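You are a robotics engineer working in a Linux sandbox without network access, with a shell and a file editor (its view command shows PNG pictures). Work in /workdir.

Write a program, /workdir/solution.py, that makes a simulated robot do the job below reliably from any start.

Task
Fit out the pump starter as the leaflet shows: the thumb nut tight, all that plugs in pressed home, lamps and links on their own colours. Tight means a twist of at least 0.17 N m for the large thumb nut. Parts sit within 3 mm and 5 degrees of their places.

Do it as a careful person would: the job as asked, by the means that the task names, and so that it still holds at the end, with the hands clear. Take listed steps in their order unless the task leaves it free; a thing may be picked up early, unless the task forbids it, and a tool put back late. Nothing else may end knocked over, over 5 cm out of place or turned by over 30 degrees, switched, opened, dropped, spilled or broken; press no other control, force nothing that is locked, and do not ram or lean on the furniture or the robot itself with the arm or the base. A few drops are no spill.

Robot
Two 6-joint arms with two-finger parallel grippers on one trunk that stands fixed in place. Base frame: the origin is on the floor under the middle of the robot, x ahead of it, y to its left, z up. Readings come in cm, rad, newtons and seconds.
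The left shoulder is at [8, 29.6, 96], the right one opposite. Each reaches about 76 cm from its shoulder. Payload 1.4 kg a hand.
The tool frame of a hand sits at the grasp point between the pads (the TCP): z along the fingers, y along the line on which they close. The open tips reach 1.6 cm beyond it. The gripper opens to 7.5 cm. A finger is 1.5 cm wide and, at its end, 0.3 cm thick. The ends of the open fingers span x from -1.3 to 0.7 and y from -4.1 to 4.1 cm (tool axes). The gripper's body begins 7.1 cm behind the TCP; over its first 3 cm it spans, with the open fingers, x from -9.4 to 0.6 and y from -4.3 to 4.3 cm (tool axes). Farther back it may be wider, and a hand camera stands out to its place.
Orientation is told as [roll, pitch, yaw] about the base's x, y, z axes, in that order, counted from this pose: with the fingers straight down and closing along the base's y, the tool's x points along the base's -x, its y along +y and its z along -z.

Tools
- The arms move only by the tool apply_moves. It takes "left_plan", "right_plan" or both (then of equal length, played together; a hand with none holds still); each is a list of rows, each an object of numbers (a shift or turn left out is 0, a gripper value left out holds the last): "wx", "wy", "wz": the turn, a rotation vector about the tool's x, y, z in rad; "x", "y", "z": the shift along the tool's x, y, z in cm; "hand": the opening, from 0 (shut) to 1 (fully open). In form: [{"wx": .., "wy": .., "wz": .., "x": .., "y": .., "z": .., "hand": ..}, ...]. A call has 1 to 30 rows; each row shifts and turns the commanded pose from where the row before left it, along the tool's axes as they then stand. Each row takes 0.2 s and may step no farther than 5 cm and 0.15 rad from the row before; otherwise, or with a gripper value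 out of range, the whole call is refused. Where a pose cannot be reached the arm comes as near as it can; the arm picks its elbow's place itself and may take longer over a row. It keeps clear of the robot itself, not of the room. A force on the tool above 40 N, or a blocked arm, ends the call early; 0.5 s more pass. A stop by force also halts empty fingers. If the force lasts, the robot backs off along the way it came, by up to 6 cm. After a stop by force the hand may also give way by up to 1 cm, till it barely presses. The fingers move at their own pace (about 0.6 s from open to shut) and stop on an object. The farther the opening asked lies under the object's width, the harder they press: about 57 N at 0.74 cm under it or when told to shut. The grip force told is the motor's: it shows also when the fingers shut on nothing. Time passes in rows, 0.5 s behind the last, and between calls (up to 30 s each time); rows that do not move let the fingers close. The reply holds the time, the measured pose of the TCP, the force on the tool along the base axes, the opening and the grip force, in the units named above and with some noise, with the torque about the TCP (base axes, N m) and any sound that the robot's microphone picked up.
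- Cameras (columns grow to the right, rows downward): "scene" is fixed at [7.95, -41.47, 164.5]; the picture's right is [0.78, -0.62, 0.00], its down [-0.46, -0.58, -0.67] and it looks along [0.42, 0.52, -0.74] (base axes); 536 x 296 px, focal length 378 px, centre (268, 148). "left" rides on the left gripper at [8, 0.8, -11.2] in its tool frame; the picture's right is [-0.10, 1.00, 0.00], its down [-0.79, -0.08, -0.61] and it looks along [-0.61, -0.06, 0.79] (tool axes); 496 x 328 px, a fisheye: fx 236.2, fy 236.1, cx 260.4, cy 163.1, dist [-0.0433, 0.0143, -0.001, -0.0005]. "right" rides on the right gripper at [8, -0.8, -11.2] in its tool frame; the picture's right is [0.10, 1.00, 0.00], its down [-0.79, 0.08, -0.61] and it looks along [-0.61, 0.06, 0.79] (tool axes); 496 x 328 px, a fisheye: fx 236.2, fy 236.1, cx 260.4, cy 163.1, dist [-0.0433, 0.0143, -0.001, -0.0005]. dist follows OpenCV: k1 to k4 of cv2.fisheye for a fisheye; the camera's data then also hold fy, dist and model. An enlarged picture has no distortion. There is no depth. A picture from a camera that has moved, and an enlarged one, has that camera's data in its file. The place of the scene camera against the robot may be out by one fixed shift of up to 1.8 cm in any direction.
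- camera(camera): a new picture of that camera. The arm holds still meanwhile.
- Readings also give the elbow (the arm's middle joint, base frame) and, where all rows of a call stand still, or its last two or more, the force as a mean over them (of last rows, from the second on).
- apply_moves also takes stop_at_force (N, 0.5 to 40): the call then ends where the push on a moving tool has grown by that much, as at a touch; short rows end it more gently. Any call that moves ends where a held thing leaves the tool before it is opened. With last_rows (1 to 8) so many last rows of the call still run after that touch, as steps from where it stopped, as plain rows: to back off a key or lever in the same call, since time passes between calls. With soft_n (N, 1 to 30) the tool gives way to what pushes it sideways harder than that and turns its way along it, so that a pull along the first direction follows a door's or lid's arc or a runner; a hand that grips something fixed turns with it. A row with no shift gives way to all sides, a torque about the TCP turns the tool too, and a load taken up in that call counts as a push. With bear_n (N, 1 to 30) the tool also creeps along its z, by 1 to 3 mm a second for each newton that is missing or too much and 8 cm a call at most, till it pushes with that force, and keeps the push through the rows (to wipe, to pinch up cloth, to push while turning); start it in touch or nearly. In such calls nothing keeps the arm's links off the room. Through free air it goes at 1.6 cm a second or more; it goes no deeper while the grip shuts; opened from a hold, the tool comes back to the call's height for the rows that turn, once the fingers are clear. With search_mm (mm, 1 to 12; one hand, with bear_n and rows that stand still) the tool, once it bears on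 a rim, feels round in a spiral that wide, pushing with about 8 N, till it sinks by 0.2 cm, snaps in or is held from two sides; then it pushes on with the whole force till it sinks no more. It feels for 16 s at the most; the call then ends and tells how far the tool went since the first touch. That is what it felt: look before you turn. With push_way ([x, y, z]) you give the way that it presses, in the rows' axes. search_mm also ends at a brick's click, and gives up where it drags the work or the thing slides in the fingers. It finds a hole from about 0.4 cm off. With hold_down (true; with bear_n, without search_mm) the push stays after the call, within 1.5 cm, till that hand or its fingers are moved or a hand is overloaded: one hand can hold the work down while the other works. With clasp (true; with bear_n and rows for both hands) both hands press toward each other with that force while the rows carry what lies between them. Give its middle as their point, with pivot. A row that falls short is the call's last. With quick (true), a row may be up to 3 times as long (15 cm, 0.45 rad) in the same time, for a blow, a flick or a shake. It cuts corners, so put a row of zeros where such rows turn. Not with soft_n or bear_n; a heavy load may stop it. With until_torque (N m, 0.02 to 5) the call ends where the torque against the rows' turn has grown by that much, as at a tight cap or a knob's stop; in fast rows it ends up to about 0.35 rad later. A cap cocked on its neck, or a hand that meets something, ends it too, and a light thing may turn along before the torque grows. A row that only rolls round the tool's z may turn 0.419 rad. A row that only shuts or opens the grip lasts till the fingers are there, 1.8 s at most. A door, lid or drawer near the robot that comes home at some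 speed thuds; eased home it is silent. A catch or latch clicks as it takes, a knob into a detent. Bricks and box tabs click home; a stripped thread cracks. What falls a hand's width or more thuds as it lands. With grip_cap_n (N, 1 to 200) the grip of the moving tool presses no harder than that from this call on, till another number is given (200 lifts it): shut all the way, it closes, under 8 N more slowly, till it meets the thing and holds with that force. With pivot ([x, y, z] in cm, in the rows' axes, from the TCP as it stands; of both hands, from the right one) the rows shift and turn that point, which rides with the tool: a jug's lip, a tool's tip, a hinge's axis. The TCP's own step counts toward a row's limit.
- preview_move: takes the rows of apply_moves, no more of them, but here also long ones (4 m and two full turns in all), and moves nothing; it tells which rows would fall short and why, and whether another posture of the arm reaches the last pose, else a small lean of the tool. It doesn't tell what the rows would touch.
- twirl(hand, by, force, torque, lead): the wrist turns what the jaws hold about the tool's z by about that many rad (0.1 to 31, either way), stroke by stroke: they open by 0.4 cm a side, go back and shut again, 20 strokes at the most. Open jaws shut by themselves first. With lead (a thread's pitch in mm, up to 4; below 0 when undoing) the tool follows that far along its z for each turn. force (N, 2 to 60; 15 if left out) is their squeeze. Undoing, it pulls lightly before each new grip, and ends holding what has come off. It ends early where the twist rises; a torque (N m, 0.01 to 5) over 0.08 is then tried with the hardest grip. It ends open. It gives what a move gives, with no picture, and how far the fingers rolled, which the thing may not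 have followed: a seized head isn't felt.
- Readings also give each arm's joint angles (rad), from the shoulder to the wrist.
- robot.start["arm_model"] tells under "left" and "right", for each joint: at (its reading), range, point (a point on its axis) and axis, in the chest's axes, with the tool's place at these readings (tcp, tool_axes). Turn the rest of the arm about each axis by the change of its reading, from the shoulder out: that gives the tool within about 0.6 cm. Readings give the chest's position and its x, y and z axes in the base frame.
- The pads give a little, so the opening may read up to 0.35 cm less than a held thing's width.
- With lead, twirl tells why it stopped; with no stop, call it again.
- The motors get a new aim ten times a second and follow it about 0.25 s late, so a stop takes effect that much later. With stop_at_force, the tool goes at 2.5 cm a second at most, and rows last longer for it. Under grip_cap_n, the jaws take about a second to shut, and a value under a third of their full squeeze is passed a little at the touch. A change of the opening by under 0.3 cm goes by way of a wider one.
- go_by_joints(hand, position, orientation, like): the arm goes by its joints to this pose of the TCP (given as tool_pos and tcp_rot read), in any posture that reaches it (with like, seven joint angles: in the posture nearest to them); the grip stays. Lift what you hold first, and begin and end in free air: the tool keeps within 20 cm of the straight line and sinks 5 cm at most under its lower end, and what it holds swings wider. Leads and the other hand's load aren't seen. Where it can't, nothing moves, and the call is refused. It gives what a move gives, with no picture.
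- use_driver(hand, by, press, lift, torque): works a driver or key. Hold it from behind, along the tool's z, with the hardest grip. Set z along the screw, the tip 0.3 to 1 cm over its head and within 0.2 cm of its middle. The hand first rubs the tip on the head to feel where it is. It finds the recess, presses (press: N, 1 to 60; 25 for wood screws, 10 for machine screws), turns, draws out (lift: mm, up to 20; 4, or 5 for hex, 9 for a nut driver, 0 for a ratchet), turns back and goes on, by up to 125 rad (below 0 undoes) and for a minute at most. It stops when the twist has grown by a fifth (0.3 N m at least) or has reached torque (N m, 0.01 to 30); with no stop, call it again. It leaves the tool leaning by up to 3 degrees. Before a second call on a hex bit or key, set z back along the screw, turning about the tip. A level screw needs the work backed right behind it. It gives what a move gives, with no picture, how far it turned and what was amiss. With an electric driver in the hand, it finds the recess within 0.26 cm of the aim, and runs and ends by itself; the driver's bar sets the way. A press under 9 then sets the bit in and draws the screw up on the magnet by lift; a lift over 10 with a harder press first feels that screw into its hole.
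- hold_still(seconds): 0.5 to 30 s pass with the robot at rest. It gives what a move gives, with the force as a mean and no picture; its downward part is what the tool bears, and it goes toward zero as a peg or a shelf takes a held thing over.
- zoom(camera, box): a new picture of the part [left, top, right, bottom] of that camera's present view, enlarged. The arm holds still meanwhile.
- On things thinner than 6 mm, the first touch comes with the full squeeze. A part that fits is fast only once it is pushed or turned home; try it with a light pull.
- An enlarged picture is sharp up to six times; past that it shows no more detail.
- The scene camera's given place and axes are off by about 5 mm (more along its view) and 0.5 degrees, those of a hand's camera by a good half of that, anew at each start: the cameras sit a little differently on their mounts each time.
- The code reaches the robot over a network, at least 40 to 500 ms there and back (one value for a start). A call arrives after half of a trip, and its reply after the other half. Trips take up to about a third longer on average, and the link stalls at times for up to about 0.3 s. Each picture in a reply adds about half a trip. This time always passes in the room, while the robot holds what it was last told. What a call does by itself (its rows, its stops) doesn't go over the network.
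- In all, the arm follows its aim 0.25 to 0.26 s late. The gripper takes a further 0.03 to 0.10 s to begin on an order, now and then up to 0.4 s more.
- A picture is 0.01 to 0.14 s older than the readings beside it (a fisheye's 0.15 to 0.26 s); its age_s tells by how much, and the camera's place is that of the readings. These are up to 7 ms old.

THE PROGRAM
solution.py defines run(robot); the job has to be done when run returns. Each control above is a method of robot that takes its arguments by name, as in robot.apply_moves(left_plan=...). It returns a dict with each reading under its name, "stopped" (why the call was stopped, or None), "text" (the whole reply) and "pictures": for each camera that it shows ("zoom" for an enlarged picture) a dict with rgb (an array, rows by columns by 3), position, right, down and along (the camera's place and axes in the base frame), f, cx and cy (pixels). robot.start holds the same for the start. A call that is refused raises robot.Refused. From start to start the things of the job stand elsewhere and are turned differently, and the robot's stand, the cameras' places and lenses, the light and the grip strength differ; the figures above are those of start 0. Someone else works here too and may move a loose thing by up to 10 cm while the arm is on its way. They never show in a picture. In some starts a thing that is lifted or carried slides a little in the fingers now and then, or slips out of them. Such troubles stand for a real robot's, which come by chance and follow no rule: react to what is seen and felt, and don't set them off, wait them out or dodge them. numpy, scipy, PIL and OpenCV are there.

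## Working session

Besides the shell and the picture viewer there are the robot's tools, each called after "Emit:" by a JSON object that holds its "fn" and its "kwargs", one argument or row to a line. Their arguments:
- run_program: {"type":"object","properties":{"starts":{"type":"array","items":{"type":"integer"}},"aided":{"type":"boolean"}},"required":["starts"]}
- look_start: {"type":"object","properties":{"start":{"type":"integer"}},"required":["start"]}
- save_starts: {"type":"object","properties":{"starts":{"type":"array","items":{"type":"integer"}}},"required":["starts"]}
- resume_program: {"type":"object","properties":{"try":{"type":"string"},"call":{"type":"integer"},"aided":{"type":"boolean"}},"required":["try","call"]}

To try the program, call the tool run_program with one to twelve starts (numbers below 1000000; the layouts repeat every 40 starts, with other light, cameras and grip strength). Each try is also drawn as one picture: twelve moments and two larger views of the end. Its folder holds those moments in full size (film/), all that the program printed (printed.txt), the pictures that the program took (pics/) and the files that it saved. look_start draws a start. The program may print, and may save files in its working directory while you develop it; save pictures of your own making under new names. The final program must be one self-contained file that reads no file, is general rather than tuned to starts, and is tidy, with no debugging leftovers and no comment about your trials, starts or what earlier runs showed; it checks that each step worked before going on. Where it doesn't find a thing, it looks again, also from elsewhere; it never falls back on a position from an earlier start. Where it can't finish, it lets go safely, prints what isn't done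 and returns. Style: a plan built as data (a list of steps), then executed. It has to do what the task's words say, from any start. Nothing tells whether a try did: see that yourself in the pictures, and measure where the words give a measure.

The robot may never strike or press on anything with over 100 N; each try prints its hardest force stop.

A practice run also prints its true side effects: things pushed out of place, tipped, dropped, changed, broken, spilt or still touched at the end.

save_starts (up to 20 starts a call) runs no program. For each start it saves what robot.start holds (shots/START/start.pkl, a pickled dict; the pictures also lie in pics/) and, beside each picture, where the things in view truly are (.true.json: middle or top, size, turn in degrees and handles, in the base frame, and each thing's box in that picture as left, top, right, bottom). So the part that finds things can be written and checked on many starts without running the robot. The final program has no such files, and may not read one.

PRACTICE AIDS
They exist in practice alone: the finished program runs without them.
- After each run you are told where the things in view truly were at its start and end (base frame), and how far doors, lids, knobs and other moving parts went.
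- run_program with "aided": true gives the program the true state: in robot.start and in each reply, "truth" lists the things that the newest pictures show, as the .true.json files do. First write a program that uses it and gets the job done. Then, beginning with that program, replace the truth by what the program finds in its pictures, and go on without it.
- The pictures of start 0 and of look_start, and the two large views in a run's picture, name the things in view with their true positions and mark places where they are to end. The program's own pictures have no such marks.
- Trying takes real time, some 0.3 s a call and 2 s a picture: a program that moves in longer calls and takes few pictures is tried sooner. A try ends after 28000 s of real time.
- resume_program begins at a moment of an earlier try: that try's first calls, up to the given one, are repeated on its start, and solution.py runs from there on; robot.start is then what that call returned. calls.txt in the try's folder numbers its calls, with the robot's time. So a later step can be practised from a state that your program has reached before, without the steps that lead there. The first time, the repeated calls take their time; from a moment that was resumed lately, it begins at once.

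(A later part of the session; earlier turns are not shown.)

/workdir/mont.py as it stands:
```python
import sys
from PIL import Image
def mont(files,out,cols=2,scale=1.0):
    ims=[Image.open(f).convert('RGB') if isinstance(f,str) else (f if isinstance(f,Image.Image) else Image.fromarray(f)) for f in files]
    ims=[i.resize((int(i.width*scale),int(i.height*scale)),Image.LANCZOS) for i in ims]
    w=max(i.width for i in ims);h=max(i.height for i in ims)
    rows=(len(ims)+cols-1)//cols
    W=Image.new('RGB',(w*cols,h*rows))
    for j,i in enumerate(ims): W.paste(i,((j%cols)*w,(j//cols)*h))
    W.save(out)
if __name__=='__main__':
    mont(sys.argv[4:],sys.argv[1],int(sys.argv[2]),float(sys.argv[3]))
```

```bash
cd /workdir && cat devpre.py x1.py x3.py L ed.py
```

```text
import pickle, time, traceback
np.set_printoptions(suppress=True,precision=3,linewidth=200)
class Log:
    me=None
    def __init__(s,robot):
        Log.me=s; s.r=robot; s.start=robot.start; s.Refused=robot.Refused; s.log=[('start',{},s.slim(robot.start))]; s.t0=time.time(); s.shown=0; s.pics=0
    def slim(s,r):
        d={k:v for k,v in r.items() if k not in('pictures',)}
        d['pictures']={c:{k:v for k,v in p.items() if k!='rgb'} for c,p in r.get('pictures',{}).items()}
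        return d
    def __getattr__(s,n):
        def f(**k):
            if s.log[-1][0]=='zoom': SNAPS[len(s.log)-1]=snap(Fitter.me)
            r=getattr(s.r,n)(**k); s.log.append((n,k,s.slim(r)))
            if r.get('stopped'): LOG('STOPPED',r['stopped'])
            extra=[l for l in r['text'].split('\n') if n!='zoom' and not l.startswith(('clock','left_','right_','chest','left joints','right joints','stops so far'))]
            if extra: LOG('SAID',extra)
            return r
        return f
    def save(s): pickle.dump(s.log,open('log.pkl','wb')); pickle.dump(COLOURS,open('colours.pkl','wb')); pickle.dump(SNAPS,open('snaps.pkl','wb'))
LINES=[]
def LOG(*a):
    m=Log.me
    line=(f'[{len(m.log)-1+BASE} {time.time()-m.t0:.0f}s] ' if m else '')+' '.join(str(round(float(x),3)) if isinstance(x,(float,np.floating)) else str(x) for x in a)
    LINES.append(line)
    if ECHO: print(line)
ECHO=False
def overlay(pc,items,others=(),scale=1):
    im=cv2.resize(pc.rgb,None,fx=scale,fy=scale,interpolation=cv2.INTER_CUBIC)
    for body,T in items:
        e=visible_edges(pc,body,T,others,6.)
        if not len(e.points): continue
        _,px,n=project_edges(pc,e,T); d,w=find_edges(pc,px,n,e.colours,1)
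        for p,dd,ww in zip(px,d,w):
            cv2.circle(im,tuple(np.round(((p+.5)*scale-.5)*8).astype(int)),6,(0,255,0) if abs(dd)<1.8 and ww>.12 else (255,0,255),-1,cv2.LINE_AA,3)
    return im
SHOWING=True; COLOURS=[]
def SHOW(pictures,body,fit,others,name):
    m=Log.me
    if m and SHOWING:
        m.shown+=1
        if fit.quality>.68:
            pc=pictures[0]; u=np.stack(np.meshgrid(np.arange(2,pc.size[0],4),np.arange(2,pc.size[1],4)),-1); sh=u.shape[:2]; u=u.reshape(-1,2)
            rays=unit(np.c_[(u-pc.centre)/pc.f,np.ones(len(u))]); dep,lab=first_hits([(body,fit.pose)],np.zeros(3),rays)
            lab[first_hits(others,np.zeros(3),rays,.4)[0]<dep-.5]=-1
            L=lab.reshape(sh).astype(np.float32); k=np.ones((3,3)); ok=((cv2.erode(L,k)==L)&(cv2.dilate(L,k)==L)).ravel()&(lab>=0)
            idx=pc.index[u[:,1],u[:,0]]
            for c in np.unique(lab[ok]): COLOURS.append((name,int(c),np.random.permutation(idx[ok&(lab==c)])[:150].astype(np.int32)))
        cv2.imwrite(f'fit_{len(m.log)-1+BASE:04d}_{name.replace(" ","_")}.jpg',overlay(pictures[0],[(body,fit.pose)],others)[...,::-1],[1,88])
BASE=0
def CHECK(f,tag):
    m=Log.me
    if not m: return
    n=len(m.log)-1+BASE
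    def hn(h): return None if h is None else h.side if isinstance(h,Hand) else h.name
    st={'start':getattr(f,'start0',m.start),'things':{k:(hn(t.holder),t.local,getattr(t,'doubt',None),getattr(t,'home',False),{a:getattr(t,a,None) for a in('astray','held_width','last_rest')}) for k,t in f.things.items()},'votes':f.table_votes.astype(np.float16),
        'hands':{s:{k:v for k,v in h.__dict__.items() if k not in('robot','arm','errors','lens','reply')}|{'sightings':h.errors.sightings,'reply':m.slim(h.reply)} for s,h in f.hands.items()}}
    pickle.dump(st,open(f'state_{n:04d}.pkl','wb')); LOG('CHECK',tag,n)
    open('lines.txt','w').write('\n'.join(LINES)+'\n')
    if tag in('done','trouble'): m.save()
def restore(r,path):
    global BASE
    st=pickle.load(open(path,'rb')); BASE=int(path[-8:-4]); r.start=st['start']; f=Fitter(r); f.start0=st['start']
    for k,(h,l,*more) in st['things'].items():
        f.things[k].doubt,f.things[k].home=more[:2]; f.things[k].__dict__.update(*more[2:])
        if f.things[k].astray: f.things[k].set_down=spins(f.things[k].folds)
        if h=='board' and f.things[k].home: l=f.things[k].seat
        f.things[k].holder=None if h is None else f.hands.get(h) or f.things[h]; f.things[k].local=l
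    f.table_votes=st['votes'].astype(np.float32); f.ground=f.level+f.strange_heights()
    for s,d in st['hands'].items():
        h=f.hands[s]; si=d.pop('sightings'); h.__dict__.update(d)
        if si:
            h.errors.sightings=si[:-1]; rd,e,db=si[-1]; true=offset_by(rd,e); lv=inv(adjoint(pose(true[:3,:3])))
            h.errors.learn(rd.copy(),true,lv@(db-PoseErrors.NOISE)@lv.T)
    return f
def dev_run(body):
    def run(robot):
        r=Log(robot)
        try: body(r)
        except Exception: LOG(traceback.format_exc()); print(traceback.format_exc().strip().split("\n")[-1][-100:])
        finally:
            r.save(); open('lines.txt','w').write('\n'.join(LINES)+'\n')
    return run
SNAPS={}
def snap(f):
    def hn(h): return None if h is None else h.side if isinstance(h,Hand) else h.name
    return {'things':{k:(hn(t.holder),t.local,getattr(t,'doubt',None),getattr(t,'home',False)) for k,t in f.things.items()},
            'hands':{s:dict(pose=h.pose,mount=h.mount,width=h.width,gain=h.gain,side=s) for s,h in f.hands.items()}}
_init=Fitter.__init__
def _hook(s,r): Fitter.me=s; _init(s,r)
Fitter.__init__=_hook
def body(r):
    seed=int(abs(r.start['left_tool_pos'][0]*1000+r.start['right_tool_pos'][1]*77))
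    rng=np.random.default_rng(seed); f=Fitter(r); f.survey(least=4)
    follow=Hand.follow; armed=[False]
    def slipping(hand,route):
        if armed[0] and f.riders(hand):
            armed[0]=False
            tools=[t for pair in zip([hand.pose,*route],route) for t in between(*pair,1.0,0.12)]
            k=int(rng.uniform(0,1)*len(tools)); follow(hand,[t for t in tools[:k+1][::3]]+[tools[k]])
            LOG('DROP',f.riders(hand)[0].name,f.riders(hand)[0].pose[:3,3].round(1))
            hand.open_to(hand.width+1.5); hand.rest(); hand.open_to(0); return 'slipped'
        return follow(hand,route)
    Hand.follow=slipping
    groups=[[0,1],[4,5],[6,7],[8,9,10],[11,12,13]]
    for g in rng.permutation(5)[:4]:
        step=PLAN[rng.choice(groups[g])]; armed[0]=True
        try: f.carry_out(step); print(step.part,'ok')
        except Trouble as t: print(step.part,'FAILED'); f.things[step.part].holder=f.things[step.part].local=None; f.things.pop(step.part)
        CHECK(f,'done')
    for h in f.hands.values(): f.park(h)
run=dev_run(body)
def body(r):
    f=restore(r,'/workdir/runs/018_start7/state_0567.pkl'); p=f.things['thumb nut']; h=f.hands['left']
    seat=f.board.pose@p.seat; rad=math.atan2(*(seat[:3,3]-h.arm.base)[[1,0]])
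    R=tool_rotation(0,55*DEG); grasp=pose(R,np.array([0,0,1.05])-R[:,2]*(FINGER_END-.42))
    ht=.1
    tool=lambda a,ht:raised(seat,ht)@upright(0,0,0,rad+a*DEG)@grasp
    for k,cap in enumerate([20]*7+[10,14,20,28,40,57]):
        h.play([{'hand':4.2/7.5}],grip_cap_n=cap)
        h.follow([tool(-40,ht+.7),tool(0,ht+.8),tool(45,ht+.6)])
        p.holder,p.local=f.board,raised(p.seat,ht)
        h.settle(tool(45,ht),.2,.2,2*DEG)
        if k%2==0:
            pc=h.look_at(*ball_of(p,5.5)); f.track(h,pc,f.board)
            fit=f.fit(h,pc,p,p.pose,[.03,.03,.15],.3*DEG); e=difference(seat,h.camera@fit.pose); LOG('nut',fit.quality,e[:3]); ht=e[2]
            h.settle(tool(45,ht),.12,.15,1.5*DEG)
        lead=difference(h.read,h.aim)
        h.open_to(0); T=[]
        for a in (30,15,0,-15,-30,-45):
            aims=[offset_by(h.reading_for(tool(b,ht-.025*(45-b)/90)),lead) for b in np.linspace(a+15,a,4)[1:]]
            h.aim_at(aims)
            T+=[round(h.reply['left_torque'][2],2),round(difference(tool(a,ht),h.pose)[5],3)]
        LOG('stroke',k,cap,h.width,h.reply['left_grip_force'],[float(t) for t in T],h.force,difference(tool(-45,ht),h.pose)[:3])
        ht=max(ht-.025,0)
        if k in(2,6): CHECK(f,'s')
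run=dev_run(body)
#!/bin/bash
# L run start [grep pattern]
grep -vE "^ |^Trace|^$|SAID ..stops so far: [0-9]+..$" runs/$(printf %03d $1)_start$2/lines.txt | grep -E "${3:-.}" | sed -E 's/ +/ /g; s/\[ /[/g; s/ \]/]/g; s/ [0-9]+s\]/]/; s/([^0-9])0\./\1\./g; s/np.float64//g' | cut -c1-${W:-190}
def sub(f,a,b,n=1):
    f='/workdir/src/'+f if not f.startswith('/') else f
    s=open(f).read(); assert s.count(a)>=1,(f,a); open(f,'w').write(s.replace(a,b) if n==0 else s.replace(a,b,n))
def cut(f,a,b,new):
    """replace from the start of a up to (not including) b"""
    f='/workdir/src/'+f
    s=open(f).read(); i=s.index(a); j=s.index(b,i+1) if b else len(s); open(f,'w').write(s[:i]+new+s[j:])
```

```bash
cd /workdir && grep -n "DROP\|CHECK\|TROUBLE" runs/021_start61/lines.txt | cut -c1-120 | head -40; cat runs/021_start61/printed.txt | head
```

```text
49:[55 134s] CHECK held 55
52:[56 140s] DROP second fuse carrier [58.7 15.1 81.9]
53:[59 143s] TROUBLE second fuse carrier the hand was stopped on its way
54:[59 143s] CHECK trouble 59
90:[100 221s] CHECK held 100
136:[162 347s] CHECK done 162
151:[184 377s] CHECK held 184
154:[185 381s] DROP yellow lamp [55.4 -0.  79.9]
155:[188 384s] TROUBLE yellow lamp the hand was stopped on its way
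156:[188 384s] CHECK trouble 188
192:[232 456s] CHECK held 232
206:[258 496s] CHECK laid 258
218:[280 523s] CHECK held 280
243:[306 569s] CHECK done 306
261:[331 601s] CHECK held 331
264:[332 606s] DROP second relay [48.5 27.8 82. ]
265:[335 608s] TROUBLE second relay the hand was stopped on its way
266:[335 608s] CHECK trouble 335
288:[368 657s] CHECK held 368
298:[395 688s] CHECK laid 395
310:[429 720s] CHECK held 429
334:[467 770s] CHECK done 467
348:[495 802s] CHECK held 495
351:[496 805s] DROP yellow link [48.5  4.1 78.4]
352:[499 807s] TROUBLE yellow link the hand was stopped on its way
353:[499 807s] CHECK trouble 499
376:[529 848s] CHECK held 529
390:[554 874s] CHECK laid 554
402:[576 899s] CHECK held 576
426:[606 941s] CHECK done 606
second fuse carrier: the hand was stopped on its way
second fuse carrier ok
yellow lamp: the hand was stopped on its way
yellow lamp ok
second relay: the hand was stopped on its way
second relay ok
yellow link: the hand was stopped on its way
yellow link ok
```

```bash
cd /workdir && cat src/a_geom.py | sed -n 1,134p | grep -n "^def \|^class \|^[A-Z_]* =" ; cat src/d_vision.py | sed -n 150,331p
```

```text
19:class Trouble(Exception):
25:DEG = math.pi / 180
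27:FINGERS_DOWN = np.diag([-1.0, 1.0, -1.0])
30:def turn(vector):
34:def turn_vector(rotation):
38:def pose(rotation=np.eye(3), place=(0, 0, 0)):
45:def upright(x, y, z=0.0, yaw=0.0):
49:def yaws(count):
53:def raised(frame, height):
57:def backed(tool, height):
63:def wrap(angle):
67:def carry(frame, points):
71:def unit(vectors):
75:def dot(first, second):
79:def nudge(six):
84:def six_of(frame):
88:def difference(first, second):
93:def near(first, second, shift, angle):
98:def offset_by(frames, sixes):
106:def between(first, second, step, angle):
113:def adjoint(frame):
119:def doubt_about(frame, shift, angle):
125:def tool_rotation(yaw, pitch):
130:def square_axes(columns):
def find_edges(picture, pixels, normals, colours, stride, reach=6):
    """Looks across each predicted edge; returns the distance to the real one in pixels, and a weight."""
    steps = np.arange(-reach - 2, reach + 3) * stride
    lines = pixels[:, None] + steps[None, :, None] * normals[:, None]
    inside = np.full(lines.shape[:2], 0.5, np.float32)
    for colour in np.unique(colours[colours >= 0]):
        inside[colours == colour] = sample(picture.material(colour, 0.5 * stride), lines[colours == colour])
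    inside[~picture.shows(lines, 0)] = np.nan
    drop = np.nan_to_num(np.clip(inside[:, :-4] - inside[:, 4:], 0, 1))
    if stride > 1.5:
        strength = np.nan_to_num(np.clip(inside[:, 1:-3] - inside[:, 3:-1], 0, 1))
        score = strength
    else:
        sideways = normals[:, None, ::-1] * [1.5, -1.5]
        shade = np.sqrt(sum(sample(picture.smooth, lines + k * sideways) for k in (-1, 0, 1)) / 3 + 10)
        strength = norm(shade[:, 3:-1] - shade[:, 1:-3], axis=2)
        score = strength / (strength + 0.6) * np.where(colours[:, None] < 0, 0.7, 0.25 + 0.75 * drop)
    peaks = (strength[:, 1:-1] >= strength[:, :-2]) & (strength[:, 1:-1] > strength[:, 2:])
    rating = score[:, 1:-1] * peaks * np.exp(-0.5 * (np.arange(1 - reach, reach) / (0.6 * reach)) ** 2)
    best, rows = rating.argmax(1) + 1, np.arange(len(pixels))
    before, here, after = (strength[rows, best + k] for k in (-1, 0, 1))
    fine = np.clip(0.5 * (before - after) / np.minimum(before - 2 * here + after, -1e-6), -0.5, 0.5)
    return (best - reach + fine) * stride, score[rows, best] * peaks[rows, best - 1]


def pixel_slopes(picture, edges, cam_body):
    """How a small nudge of the body, in its own frame, moves each edge along its normal in the picture."""
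    points, _, normals = project_edges(picture, edges, cam_body)
    slope = np.c_[normals, -(normals * points[:, :2]).sum(1) / points[:, 2]] * picture.f / points[:, 2:]
    slope = slope @ cam_body[:3, :3]
    return np.c_[slope, np.cross(edges.points, slope)]


def colour_along(picture, pixels, colours, blur=0.0):
    """The probability of each sample's own material; the last axis of pixels but one runs over the samples."""
    result = np.ones(pixels.shape[:-1], np.float32)
    for colour in np.unique(colours[colours >= 0]):
        result[:, colours == colour] = sample(picture.material(colour, blur), pixels[:, colours == colour])
    return result


Fit = namedtuple("Fit", "pose quality count doubt")
COARSE, FINE = (8, 4, 2, 1, 1), (3, 1, 1)


def fit_pose(picture, body, guess, doubt, others=(), strides=COARSE, start=None):
    """Refines the body's pose in the camera frame; `doubt` is the guess's covariance in the body's frame."""
    current, prior = guess if start is None else start, inv(doubt)
    for stride in strides:
        edges = visible_edges(picture, body, current, others)
        if not len(edges.points):
            return Fit(guess, 0.0, 0, doubt)
        _, pixels, normals = project_edges(picture, edges, current)
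        slopes = pixel_slopes(picture, edges, current)
        misses, weights = find_edges(picture, pixels, normals, edges.colours, stride)
        step, strayed = np.zeros(6), six_of(inv(guess) @ current)
        for scale in np.array([3, 2, 1.4, 1, 0.8, 0.8]) * stride:
            trust = weights / (1 + ((misses - slopes @ step) / scale) ** 2) ** 2 / (1.5 * stride) ** 2
            information = slopes.T @ (slopes * trust[:, None]) + prior
            step = np.linalg.solve(information, slopes.T @ (trust * misses) - prior @ strayed)
        current = current @ nudge(step)
    tints = colour_along(picture, (pixels - 3 * normals)[None], edges.colours)[0]
    agree = (np.abs(misses - slopes @ step) < 1.8) & (weights > 0.1) & (tints > 0.1)
    return Fit(current, agree.mean(), int(agree.sum()), inv(information))


def scatter_fit(picture, body, guess, doubt, others):
    """Tries thousands of poses spread as the doubt allows, and refines those whose edges match best."""
    edges = visible_edges(picture, body, guess, others)
    if len(edges.points) < 6:
        return Fit(guess, 0.0, 0, doubt)
    edges = Edges(*(field[::len(field) // 90 + 1] for field in edges))
    _, _, normals = project_edges(picture, edges, guess)
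    directions = np.round(np.arctan2(normals[:, 1], normals[:, 0]) * Picture.WAYS / math.pi).astype(int) % Picture.WAYS
    root, random = np.linalg.cholesky(doubt), np.random.default_rng(0)
    chosen = np.zeros((1, 6))
    for width, reach in ((1.3, 6), (0.4, 4), (0.15, 2)):
        draws = np.repeat(chosen, 4000 // len(chosen), 0)
        draws += width * random.standard_normal(draws.shape)
        frames = guess @ offset_by(np.tile(np.eye(4), (len(draws), 1, 1)), draws @ root.T)
        pixels = pixels_of(picture, frames, edges.points)
        match = np.empty(pixels.shape[:2], np.float32)
        for way in np.unique(directions):
            match[:, directions == way] = sample(picture.edge_map(way, reach), pixels[:, directions == way])
        match *= 0.4 + 0.6 * colour_along(picture, pixels - (reach + 1) * np.float32(normals), edges.colours, 1.5)
        order = np.argsort(0.004 * (draws ** 2).sum(1) - match.mean(1))[:200]
        distinct = []
        for index in order:
            if len(distinct) < 20 and all(np.abs(pixels[index] - pixels[other]).max() > 1.5 * reach for other in distinct):
                distinct.append(index)
        chosen = draws[distinct]
    fits = [fit_pose(picture, body, guess, doubt, others, (1, 1), start) for start in frames[distinct[:3]]]
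    return max(fits, key=lambda fit: fit.quality)


def fit_surely(picture, body, guess, doubt, others, strides=COARSE):
    """The plain fit if that is good, else the better of it and a scattered search."""
    fit = fit_pose(picture, body, guess, doubt, others, strides)
    if fit.quality > 0.78:
        return fit
    other = scatter_fit(picture, body, guess, doubt, others)
    return other if other.quality > fit.quality + 0.02 else fit


def fit_warily(picture, body, guess, doubts, others, strides=COARSE):
    """Fits under ever wider doubts, a wider fit counting only if clearly better; also tells whether one did."""
    best = first = fit_surely(picture, body, guess, doubts[0], others, strides)
    for doubt in doubts[1:]:
        if best.quality < 0.7:
            fit = fit_surely(picture, body, guess, doubt, others)
            if fit.quality > max(best.quality + 0.15, 0.55) and fit.count > max(best.count, 17):
                best = fit
    return best, best is not first


def covered(picture, scene, margin):
    """A map of the pixels that the bodies, given in the camera frame, take up."""
    grid = np.stack(np.meshgrid(*(np.arange(1.5, size, 4) for size in picture.size)), -1)
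    rays = unit(np.dstack([(grid - picture.centre) / picture.f, np.ones(grid.shape[:2])]))
    hit = np.isfinite(first_hits(scene, np.zeros(3), rays.reshape(-1, 3), margin)[0])
    return cv2.resize(hit.reshape(grid.shape[:2]).astype(np.float32), tuple(picture.size.tolist()))


def colours_of(body):
    return {piece.colour for piece in [*body.solids, *body.marks] if piece.colour >= 0}


def radius_of(body):
    return max(norm(solid.points[:, :2], axis=1).max() for solid in body.solids)


def polar_places(closest, farthest, step):
    """Frames spread over a ring about the origin, each with its x pointing outward."""
    ranges = np.arange(closest, farthest, step)
    turns = [np.arange(-math.pi, math.pi, step / r) for r in ranges]
    ranges, turns = np.repeat(ranges, [len(t) for t in turns]), np.concatenate(turns)
    frames = np.tile(np.eye(4), (len(turns), 1, 1))
    frames[:, :3, :3] = turn(turns[:, None] * UP)
    frames[:, :3, 3] = ranges[:, None] * frames[:, :3, 0]
    return frames


def search_ground(picture, camera, body, rests, heights, hidden, known, count=4):
    """The poses on the ground at which the body's coloured outline best matches the picture, with their scores.

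    `heights` gives the ground's height at places.  `hidden` maps the pixels that tell nothing, `known` those
    that show other things.
    """
    radius, cam_room = radius_of(body), inv(camera)
    step, inset = 0.35 + radius / 20, 0.3 + radius / 35
    clear = cv2.copyMakeBorder(1 - hidden[1:-1, 1:-1], 1, 1, 1, 1, cv2.BORDER_CONSTANT, value=0)
    tinted = sum(picture.material(colour) for colour in colours_of(body))
    tinted = cv2.dilate(tinted * clear, np.ones((5, 5))) * clear
    floor = np.maximum(picture.material(TABLE, 1.0), known)
    middle = carry(rests[0], np.mean([solid.centre for solid in body.solids], 0))
    found = []
    for closest, farthest in ((1, 14), (14, 25), (25, 40), (40, 60), (60, 80)):
        frames = upright(*camera[:2, 3]) @ polar_places(closest, farthest, step)
        frames[:, 2, 3] = heights(frames[:, :3, 3])
        eye = np.array([-(closest + farthest) / 2, 0, camera[2, 3] - np.median(frames[:, 2, 3])])
        frames = frames[sample(tinted, pixels_of(picture, cam_room @ frames, [middle * UP]))[:, 0] > 0.4]
        blur = round(0.4 * step * picture.f / norm(eye), 1)
        for rest in rests if len(frames) else ():
            edges = body_edges(body, carry(inv(rest), eye), (0.25 + radius / 6) / norm(eye))
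            chosen = np.flatnonzero(edges.colours >= 0)
            points, outward, shades, _ = (field[chosen[::len(chosen) // 60 + 1]] for field in edges)
            points, outward = carry(rest, points), outward @ rest[:3, :3].T
            inner, outer = (pixels_of(picture, cam_room @ frames, points + side * outward) for side in (-inset, inset))
            contrast = colour_along(picture, inner, shades, blur)
            contrast -= colour_along(picture, outer, shades, blur) * sample(clear, outer)
            lowest = np.argsort(points[:, 2] + 0.3 * points[:, 0])[:len(points) // 4 + 1]
            apron = sample(floor, pixels_of(picture, cam_room @ frames, points[lowest] + (inset + 0.6) * outward[lowest]))
            scores = (contrast * sample(clear, inner)).mean(1) + 0.3 * apron.mean(1)
            found += [(scores[k], frames[k] @ rest) for k in np.argsort(-scores)[:25]]
    best = []
    for score, frame in sorted(found, key=lambda item: -item[0])[:300]:
        changes = (difference(frame, other) for _, other in best)
        if len(best) < count and all(norm(c[:3]) > 1.5 or len(rests) > 1 and norm(c[3:]) > 0.5 for c in changes):
            best.append((score, frame))
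    return best
```

```bash
cd /workdir && sed -n 78,137p runs/021_start61/lines.txt | sed -E 's/ +/ /g; s/\[ /[/g; s/ \]/]/g; s/ [0-9]+s\]/]/; s/([^0-9])0\./\1\./g; s/np.float64//g' | grep -v "track\|path" | cut -c1-150
```

```text
[78] taking second fuse carrier 3.192 left 1 1.0 [53.829 24.607 77.761 -2.604 -1.655 -.13]
[82] taking second fuse carrier 3.255 left 1 1.0 [53.946 24.658 77.761 -2.609 -1.647 -.13]
[92] settled [-.073 -.018 -.083 .006 .009 -.006]
[93] closed 1.51 1.61 51.0 [.061 .039 -.018 -.001 -.004 .002]
[98] lifted [-.226 -.008 2.752 -. .006 -.001]
[100] grip second fuse carrier .76 132 [.113 -.021 -.015 -.013 .066 .004]
[100] CHECK held 100
[100] placing 0 1.638 1
[104] grip second fuse carrier .75 48 [-.004 -. -. -. -. .]
[108] grip second fuse carrier .69 122 [.005 -.003 . . .002 -.]
[111] lined up [.055 -.002 1.06 -. .002 -.004]
[113] lowered [.199 -.039 .775 .002 -.005 .004]
[114] press 2 [.237 -.017 .749 -.003 -.016 .009] [2.91 -1.93 2.97] [.02, .1, -.04]
[115] press 4 [.148 -.008 .664 -.003 -.012 .007] [2.62 -1.47 4.78] [.02, .15, -.02]
[116] press 8 [.088 .067 .496 .001 -.007 .01] [-2.44 1.91 7.97] [-.04, -.02, -.03]
[117] STOPPED stopped in row 7 (left hand): the arm was blocked; the commanded pose is now the measured one
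[117] SAID ['stopped in row 7 (left hand): the arm was blocked; the commanded pose is now the measured one']
[117] press 12 [.419 .097 .812 -.002 -.019 .016] [-2.16 1.58 12.55] [-.03, -.23, .01]
[120] grip second fuse carrier .86 49 [-.003 -. -.001 . -. .]
[120] at [.385 .024 .845 .001 -.024 .022]
[131] grip second fuse carrier .75 131 [-.191 -.016 .09 .002 -.057 -.001]
[143] lined up [-.125 .028 .875 .004 .012 -.005]
[144] lowered [-.132 .086 .695 .002 .012 -.005]
[145] press 2 [-.229 .043 .601 -.003 .007 -.] [-2.54 1.29 .13] [-.08, -.05, .04]
[146] press 4 [-.318 .003 .507 -.004 .011 -.] [-2.58 1.68 2.55] [-.05, -.09, .09]
[147] press 8 [-.402 .046 .143 -.003 .012 .004] [1.75 -1.2 6.2] [-.08, -.05, .13]
[148] STOPPED stopped in row 7 (left hand): the arm was blocked; the commanded pose is now the measured one
[148] SAID ['stopped in row 7 (left hand): the arm was blocked; the commanded pose is now the measured one']
[148] press 12 [-.183 .078 .19 -.004 -.001 .014] [-.08 -.51 10.64] [-.05, -.09, .03]
[149] STOPPED stopped in row 16 (left hand): the arm was blocked; the commanded pose is now the measured one
[149] SAID ['stopped in row 16 (left hand): the arm was blocked; the commanded pose is now the measured one']
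[149] press 16 [-.212 .086 -.07 -.011 -.001 .015] [-1.66 .84 13.21] [.05, .16, .01]
[150] STOPPED stopped in row 19 (left hand): the arm was blocked; the commanded pose is now the measured one
[150] SAID ['stopped in row 19 (left hand): the arm was blocked; the commanded pose is now the measured one']
[150] press 20 [-.247 -.024 -.082 -.019 .004 .009] [-.98 .34 18.04] [.07, -.04, .07]
[151] STOPPED stopped in row 22 (left hand): the arm was blocked; the commanded pose is now the measured one
[151] SAID ['stopped in row 22 (left hand): the arm was blocked; the commanded pose is now the measured one']
[151] press 25 [-.32 -.009 -.128 -.023 .002 .008] [.28 -.4 21.95] [-.02, -.32, .0]
[152] STOPPED stopped in row 23 (left hand): the arm was blocked; the commanded pose is now the measured one
[152] SAID ['stopped in row 23 (left hand): the arm was blocked; the commanded pose is now the measured one']
[152] press 30 [-.335 .042 -.261 -.045 -.003 .01] [-8.9 4.5 5.8] [-.09, -.11, .0]
[156] grip second fuse carrier .69 67 [-.016 -. -.005 . -.004 -.]
[156] at [-.043 .052 .042 -.044 -.008 .01]
[162] measure second fuse carrier .8 37 False [.006 .049 .097 -.031 -. -.]
[162] confirm second fuse carrier .804 [.004 .05 .097 . . -.]
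[162] CHECK done 162
[162] taking yellow lamp .985 left 1 1.0 [45.406 -11.535 77.167 1.268 2.156 -.461]
```

```bash
cd /workdir && ls runs/021_start61 | grep -v "^fit_\|^state_" ; for s in 60 61 62 63; do echo == $s; grep -E "snap|CHECK done|DROP" runs/021_start$s/lines.txt | cut -c1-90; done
```

```text
calls.txt
colours.pkl
film
film.png
lines.txt
log.pkl
pics
printed.txt
snaps.pkl
solution.py
== 60
[54 121s] DROP green lamp [49.6 -2.3 79.7]
[170 256s] SAID ['heard: snap', 'stopped in row 4 (left hand): the arm was blocked; the co
[182 267s] CHECK done 182
[204 296s] DROP second relay [47.2 22.4 82.4]
[314 434s] SAID ['heard: snap']
[325 447s] CHECK done 325
[348 477s] DROP run capacitor [60.5  9.6 80.7]
[369 505s] CHECK done 369
[391 536s] DROP first fuse carrier [61.8  3.1 81.9]
[497 677s] CHECK done 497
== 61
[56 140s] DROP second fuse carrier [58.7 15.1 81.9]
[162 347s] CHECK done 162
[185 381s] DROP yellow lamp [55.4 -0.  79.9]
[296 554s] SAID ['heard: snap', 'stopped in row 10 (left hand): the arm was blocked; the c
[306 569s] CHECK done 306
[332 606s] DROP second relay [48.5 27.8 82. ]
[455 758s] SAID ['heard: snap', 'stopped in row 13 (left hand): the arm was blocked; the c
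[467 770s] CHECK done 467
[496 805s] DROP yellow link [48.5  4.1 78.4]
[595 929s] SAID ['heard: snap', 'stopped in row 12 (left hand): the arm was blocked; the c
[606 941s] CHECK done 606
== 62
[56 125s] DROP blue link [53.   1.3 81.7]
[122 199s] SAID ['heard: snap']
[133 212s] CHECK done 133
[158 243s] DROP red lamp [55.7  4.2 83.8]
[340 485s] SAID ['heard: snap']
[352 498s] CHECK done 352
[373 522s] DROP run capacitor [55.6 20.3 77.5]
[455 613s] CHECK done 455
[481 648s] DROP second fuse carrier [57.8  1.6 83.4]
[574 798s] CHECK done 574
== 63
[55 125s] DROP yellow link [49.3  1.2 78.3]
[262 380s] SAID ['heard: snap', 'stopped in row 12 (left hand): the arm was blocked; the c
[274 391s] CHECK done 274
[298 418s] DROP start capacitor [65.3 21.4 76.9]
[421 572s] CHECK done 421
[448 605s] DROP second fuse carrier [57.9 16.  81.7]
[564 738s] CHECK done 564
[587 768s] DROP yellow lamp [56.2  1.5 82.3]
[770 937s] SAID ['heard: snap', 'stopped in row 4 (left hand): the arm was blocked; the co
[782 947s] CHECK done 782
```

```bash
cd /workdir && ls runs/021_start61/pics | sed -n 1,60p | tr '\n' ' '; ls runs/021_start61/ | grep "fit_01[0-6]" | tr '\n' ' '; cat runs/021_start63/printed.txt
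```

```text
000_left.json 000_left.png 000_right.json 000_right.png 000_scene.json 000_scene.png 006_zoom.json 006_zoom.png 010_zoom.json 010_zoom.png 013_zoom.json 013_zoom.png 020_zoom.json 020_zoom.png 023_zoom.json 023_zoom.png 027_zoom.json 027_zoom.png 034_zoom.json 034_zoom.png 039_zoom.json 039_zoom.png 046_zoom.json 046_zoom.png 051_zoom.json 051_zoom.png 056_zoom.json 056_zoom.png 069_zoom.json 069_zoom.png 081_zoom.json 081_zoom.png 082_zoom.json 082_zoom.png 084_zoom.json 084_zoom.png 085_zoom.json 085_zoom.png 086_zoom.json 086_zoom.png 090_zoom.json 090_zoom.png 091_zoom.json 091_zoom.png 092_zoom.json 092_zoom.png 094_zoom.json 094_zoom.png 095_zoom.json 095_zoom.png 096_zoom.json 096_zoom.png 097_zoom.json 097_zoom.png 102_zoom.json 102_zoom.png 108_zoom.json 108_zoom.png 111_zoom.json 111_zoom.png fit_0100_grip.jpg fit_0104_board.jpg fit_0104_grip.jpg fit_0107_board.jpg fit_0108_grip.jpg fit_0120_board.jpg fit_0120_grip.jpg fit_0130_board.jpg fit_0131_grip.jpg fit_0155_board.jpg fit_0156_grip.jpg fit_0162_board.jpg fit_0162_second_fuse_carrier.jpg fit_0166_lamp_block.jpg fit_0166_strap_rest.jpg fit_0166_yellow_lamp.jpg yellow link: the hand was stopped on its way
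yellow link ok
start capacitor: the hand was stopped on its way
start capacitor: the fingers do not get round it
start capacitor: the fingers do not get round it
start capacitor: the fingers do not get round it
start capacitor: the fingers do not get round it
start capacitor: the fingers do not get round it
start capacitor FAILED
second fuse carrier: the hand was stopped on its way
second fuse carrier: the fingers do not get round it
second fuse carrier: the fingers do not get round it
second fuse carrier: the fingers do not get round it
second fuse carrier: the fingers do not get round it
second fuse carrier: the fingers do not get round it
second fuse carrier FAILED
yellow lamp: the hand was stopped on its way
yellow lamp: the fingers do not get round it
yellow lamp: the fingers do not get round it
yellow lamp: the fingers do not get round it
yellow lamp ok
```

```bash
cd /workdir && python mont.py v/a.png 2 1.3 runs/021_start61/fit_0100_grip.jpg runs/021_start61/fit_0131_grip.jpg runs/021_start61/fit_0156_grip.jpg runs/021_start61/fit_0162_second_fuse_carrier.jpg && python -c "
from PIL import Image; print(Image.open('/workdir/v/a.png').size)"
```

```text
(1288, 1288)
```

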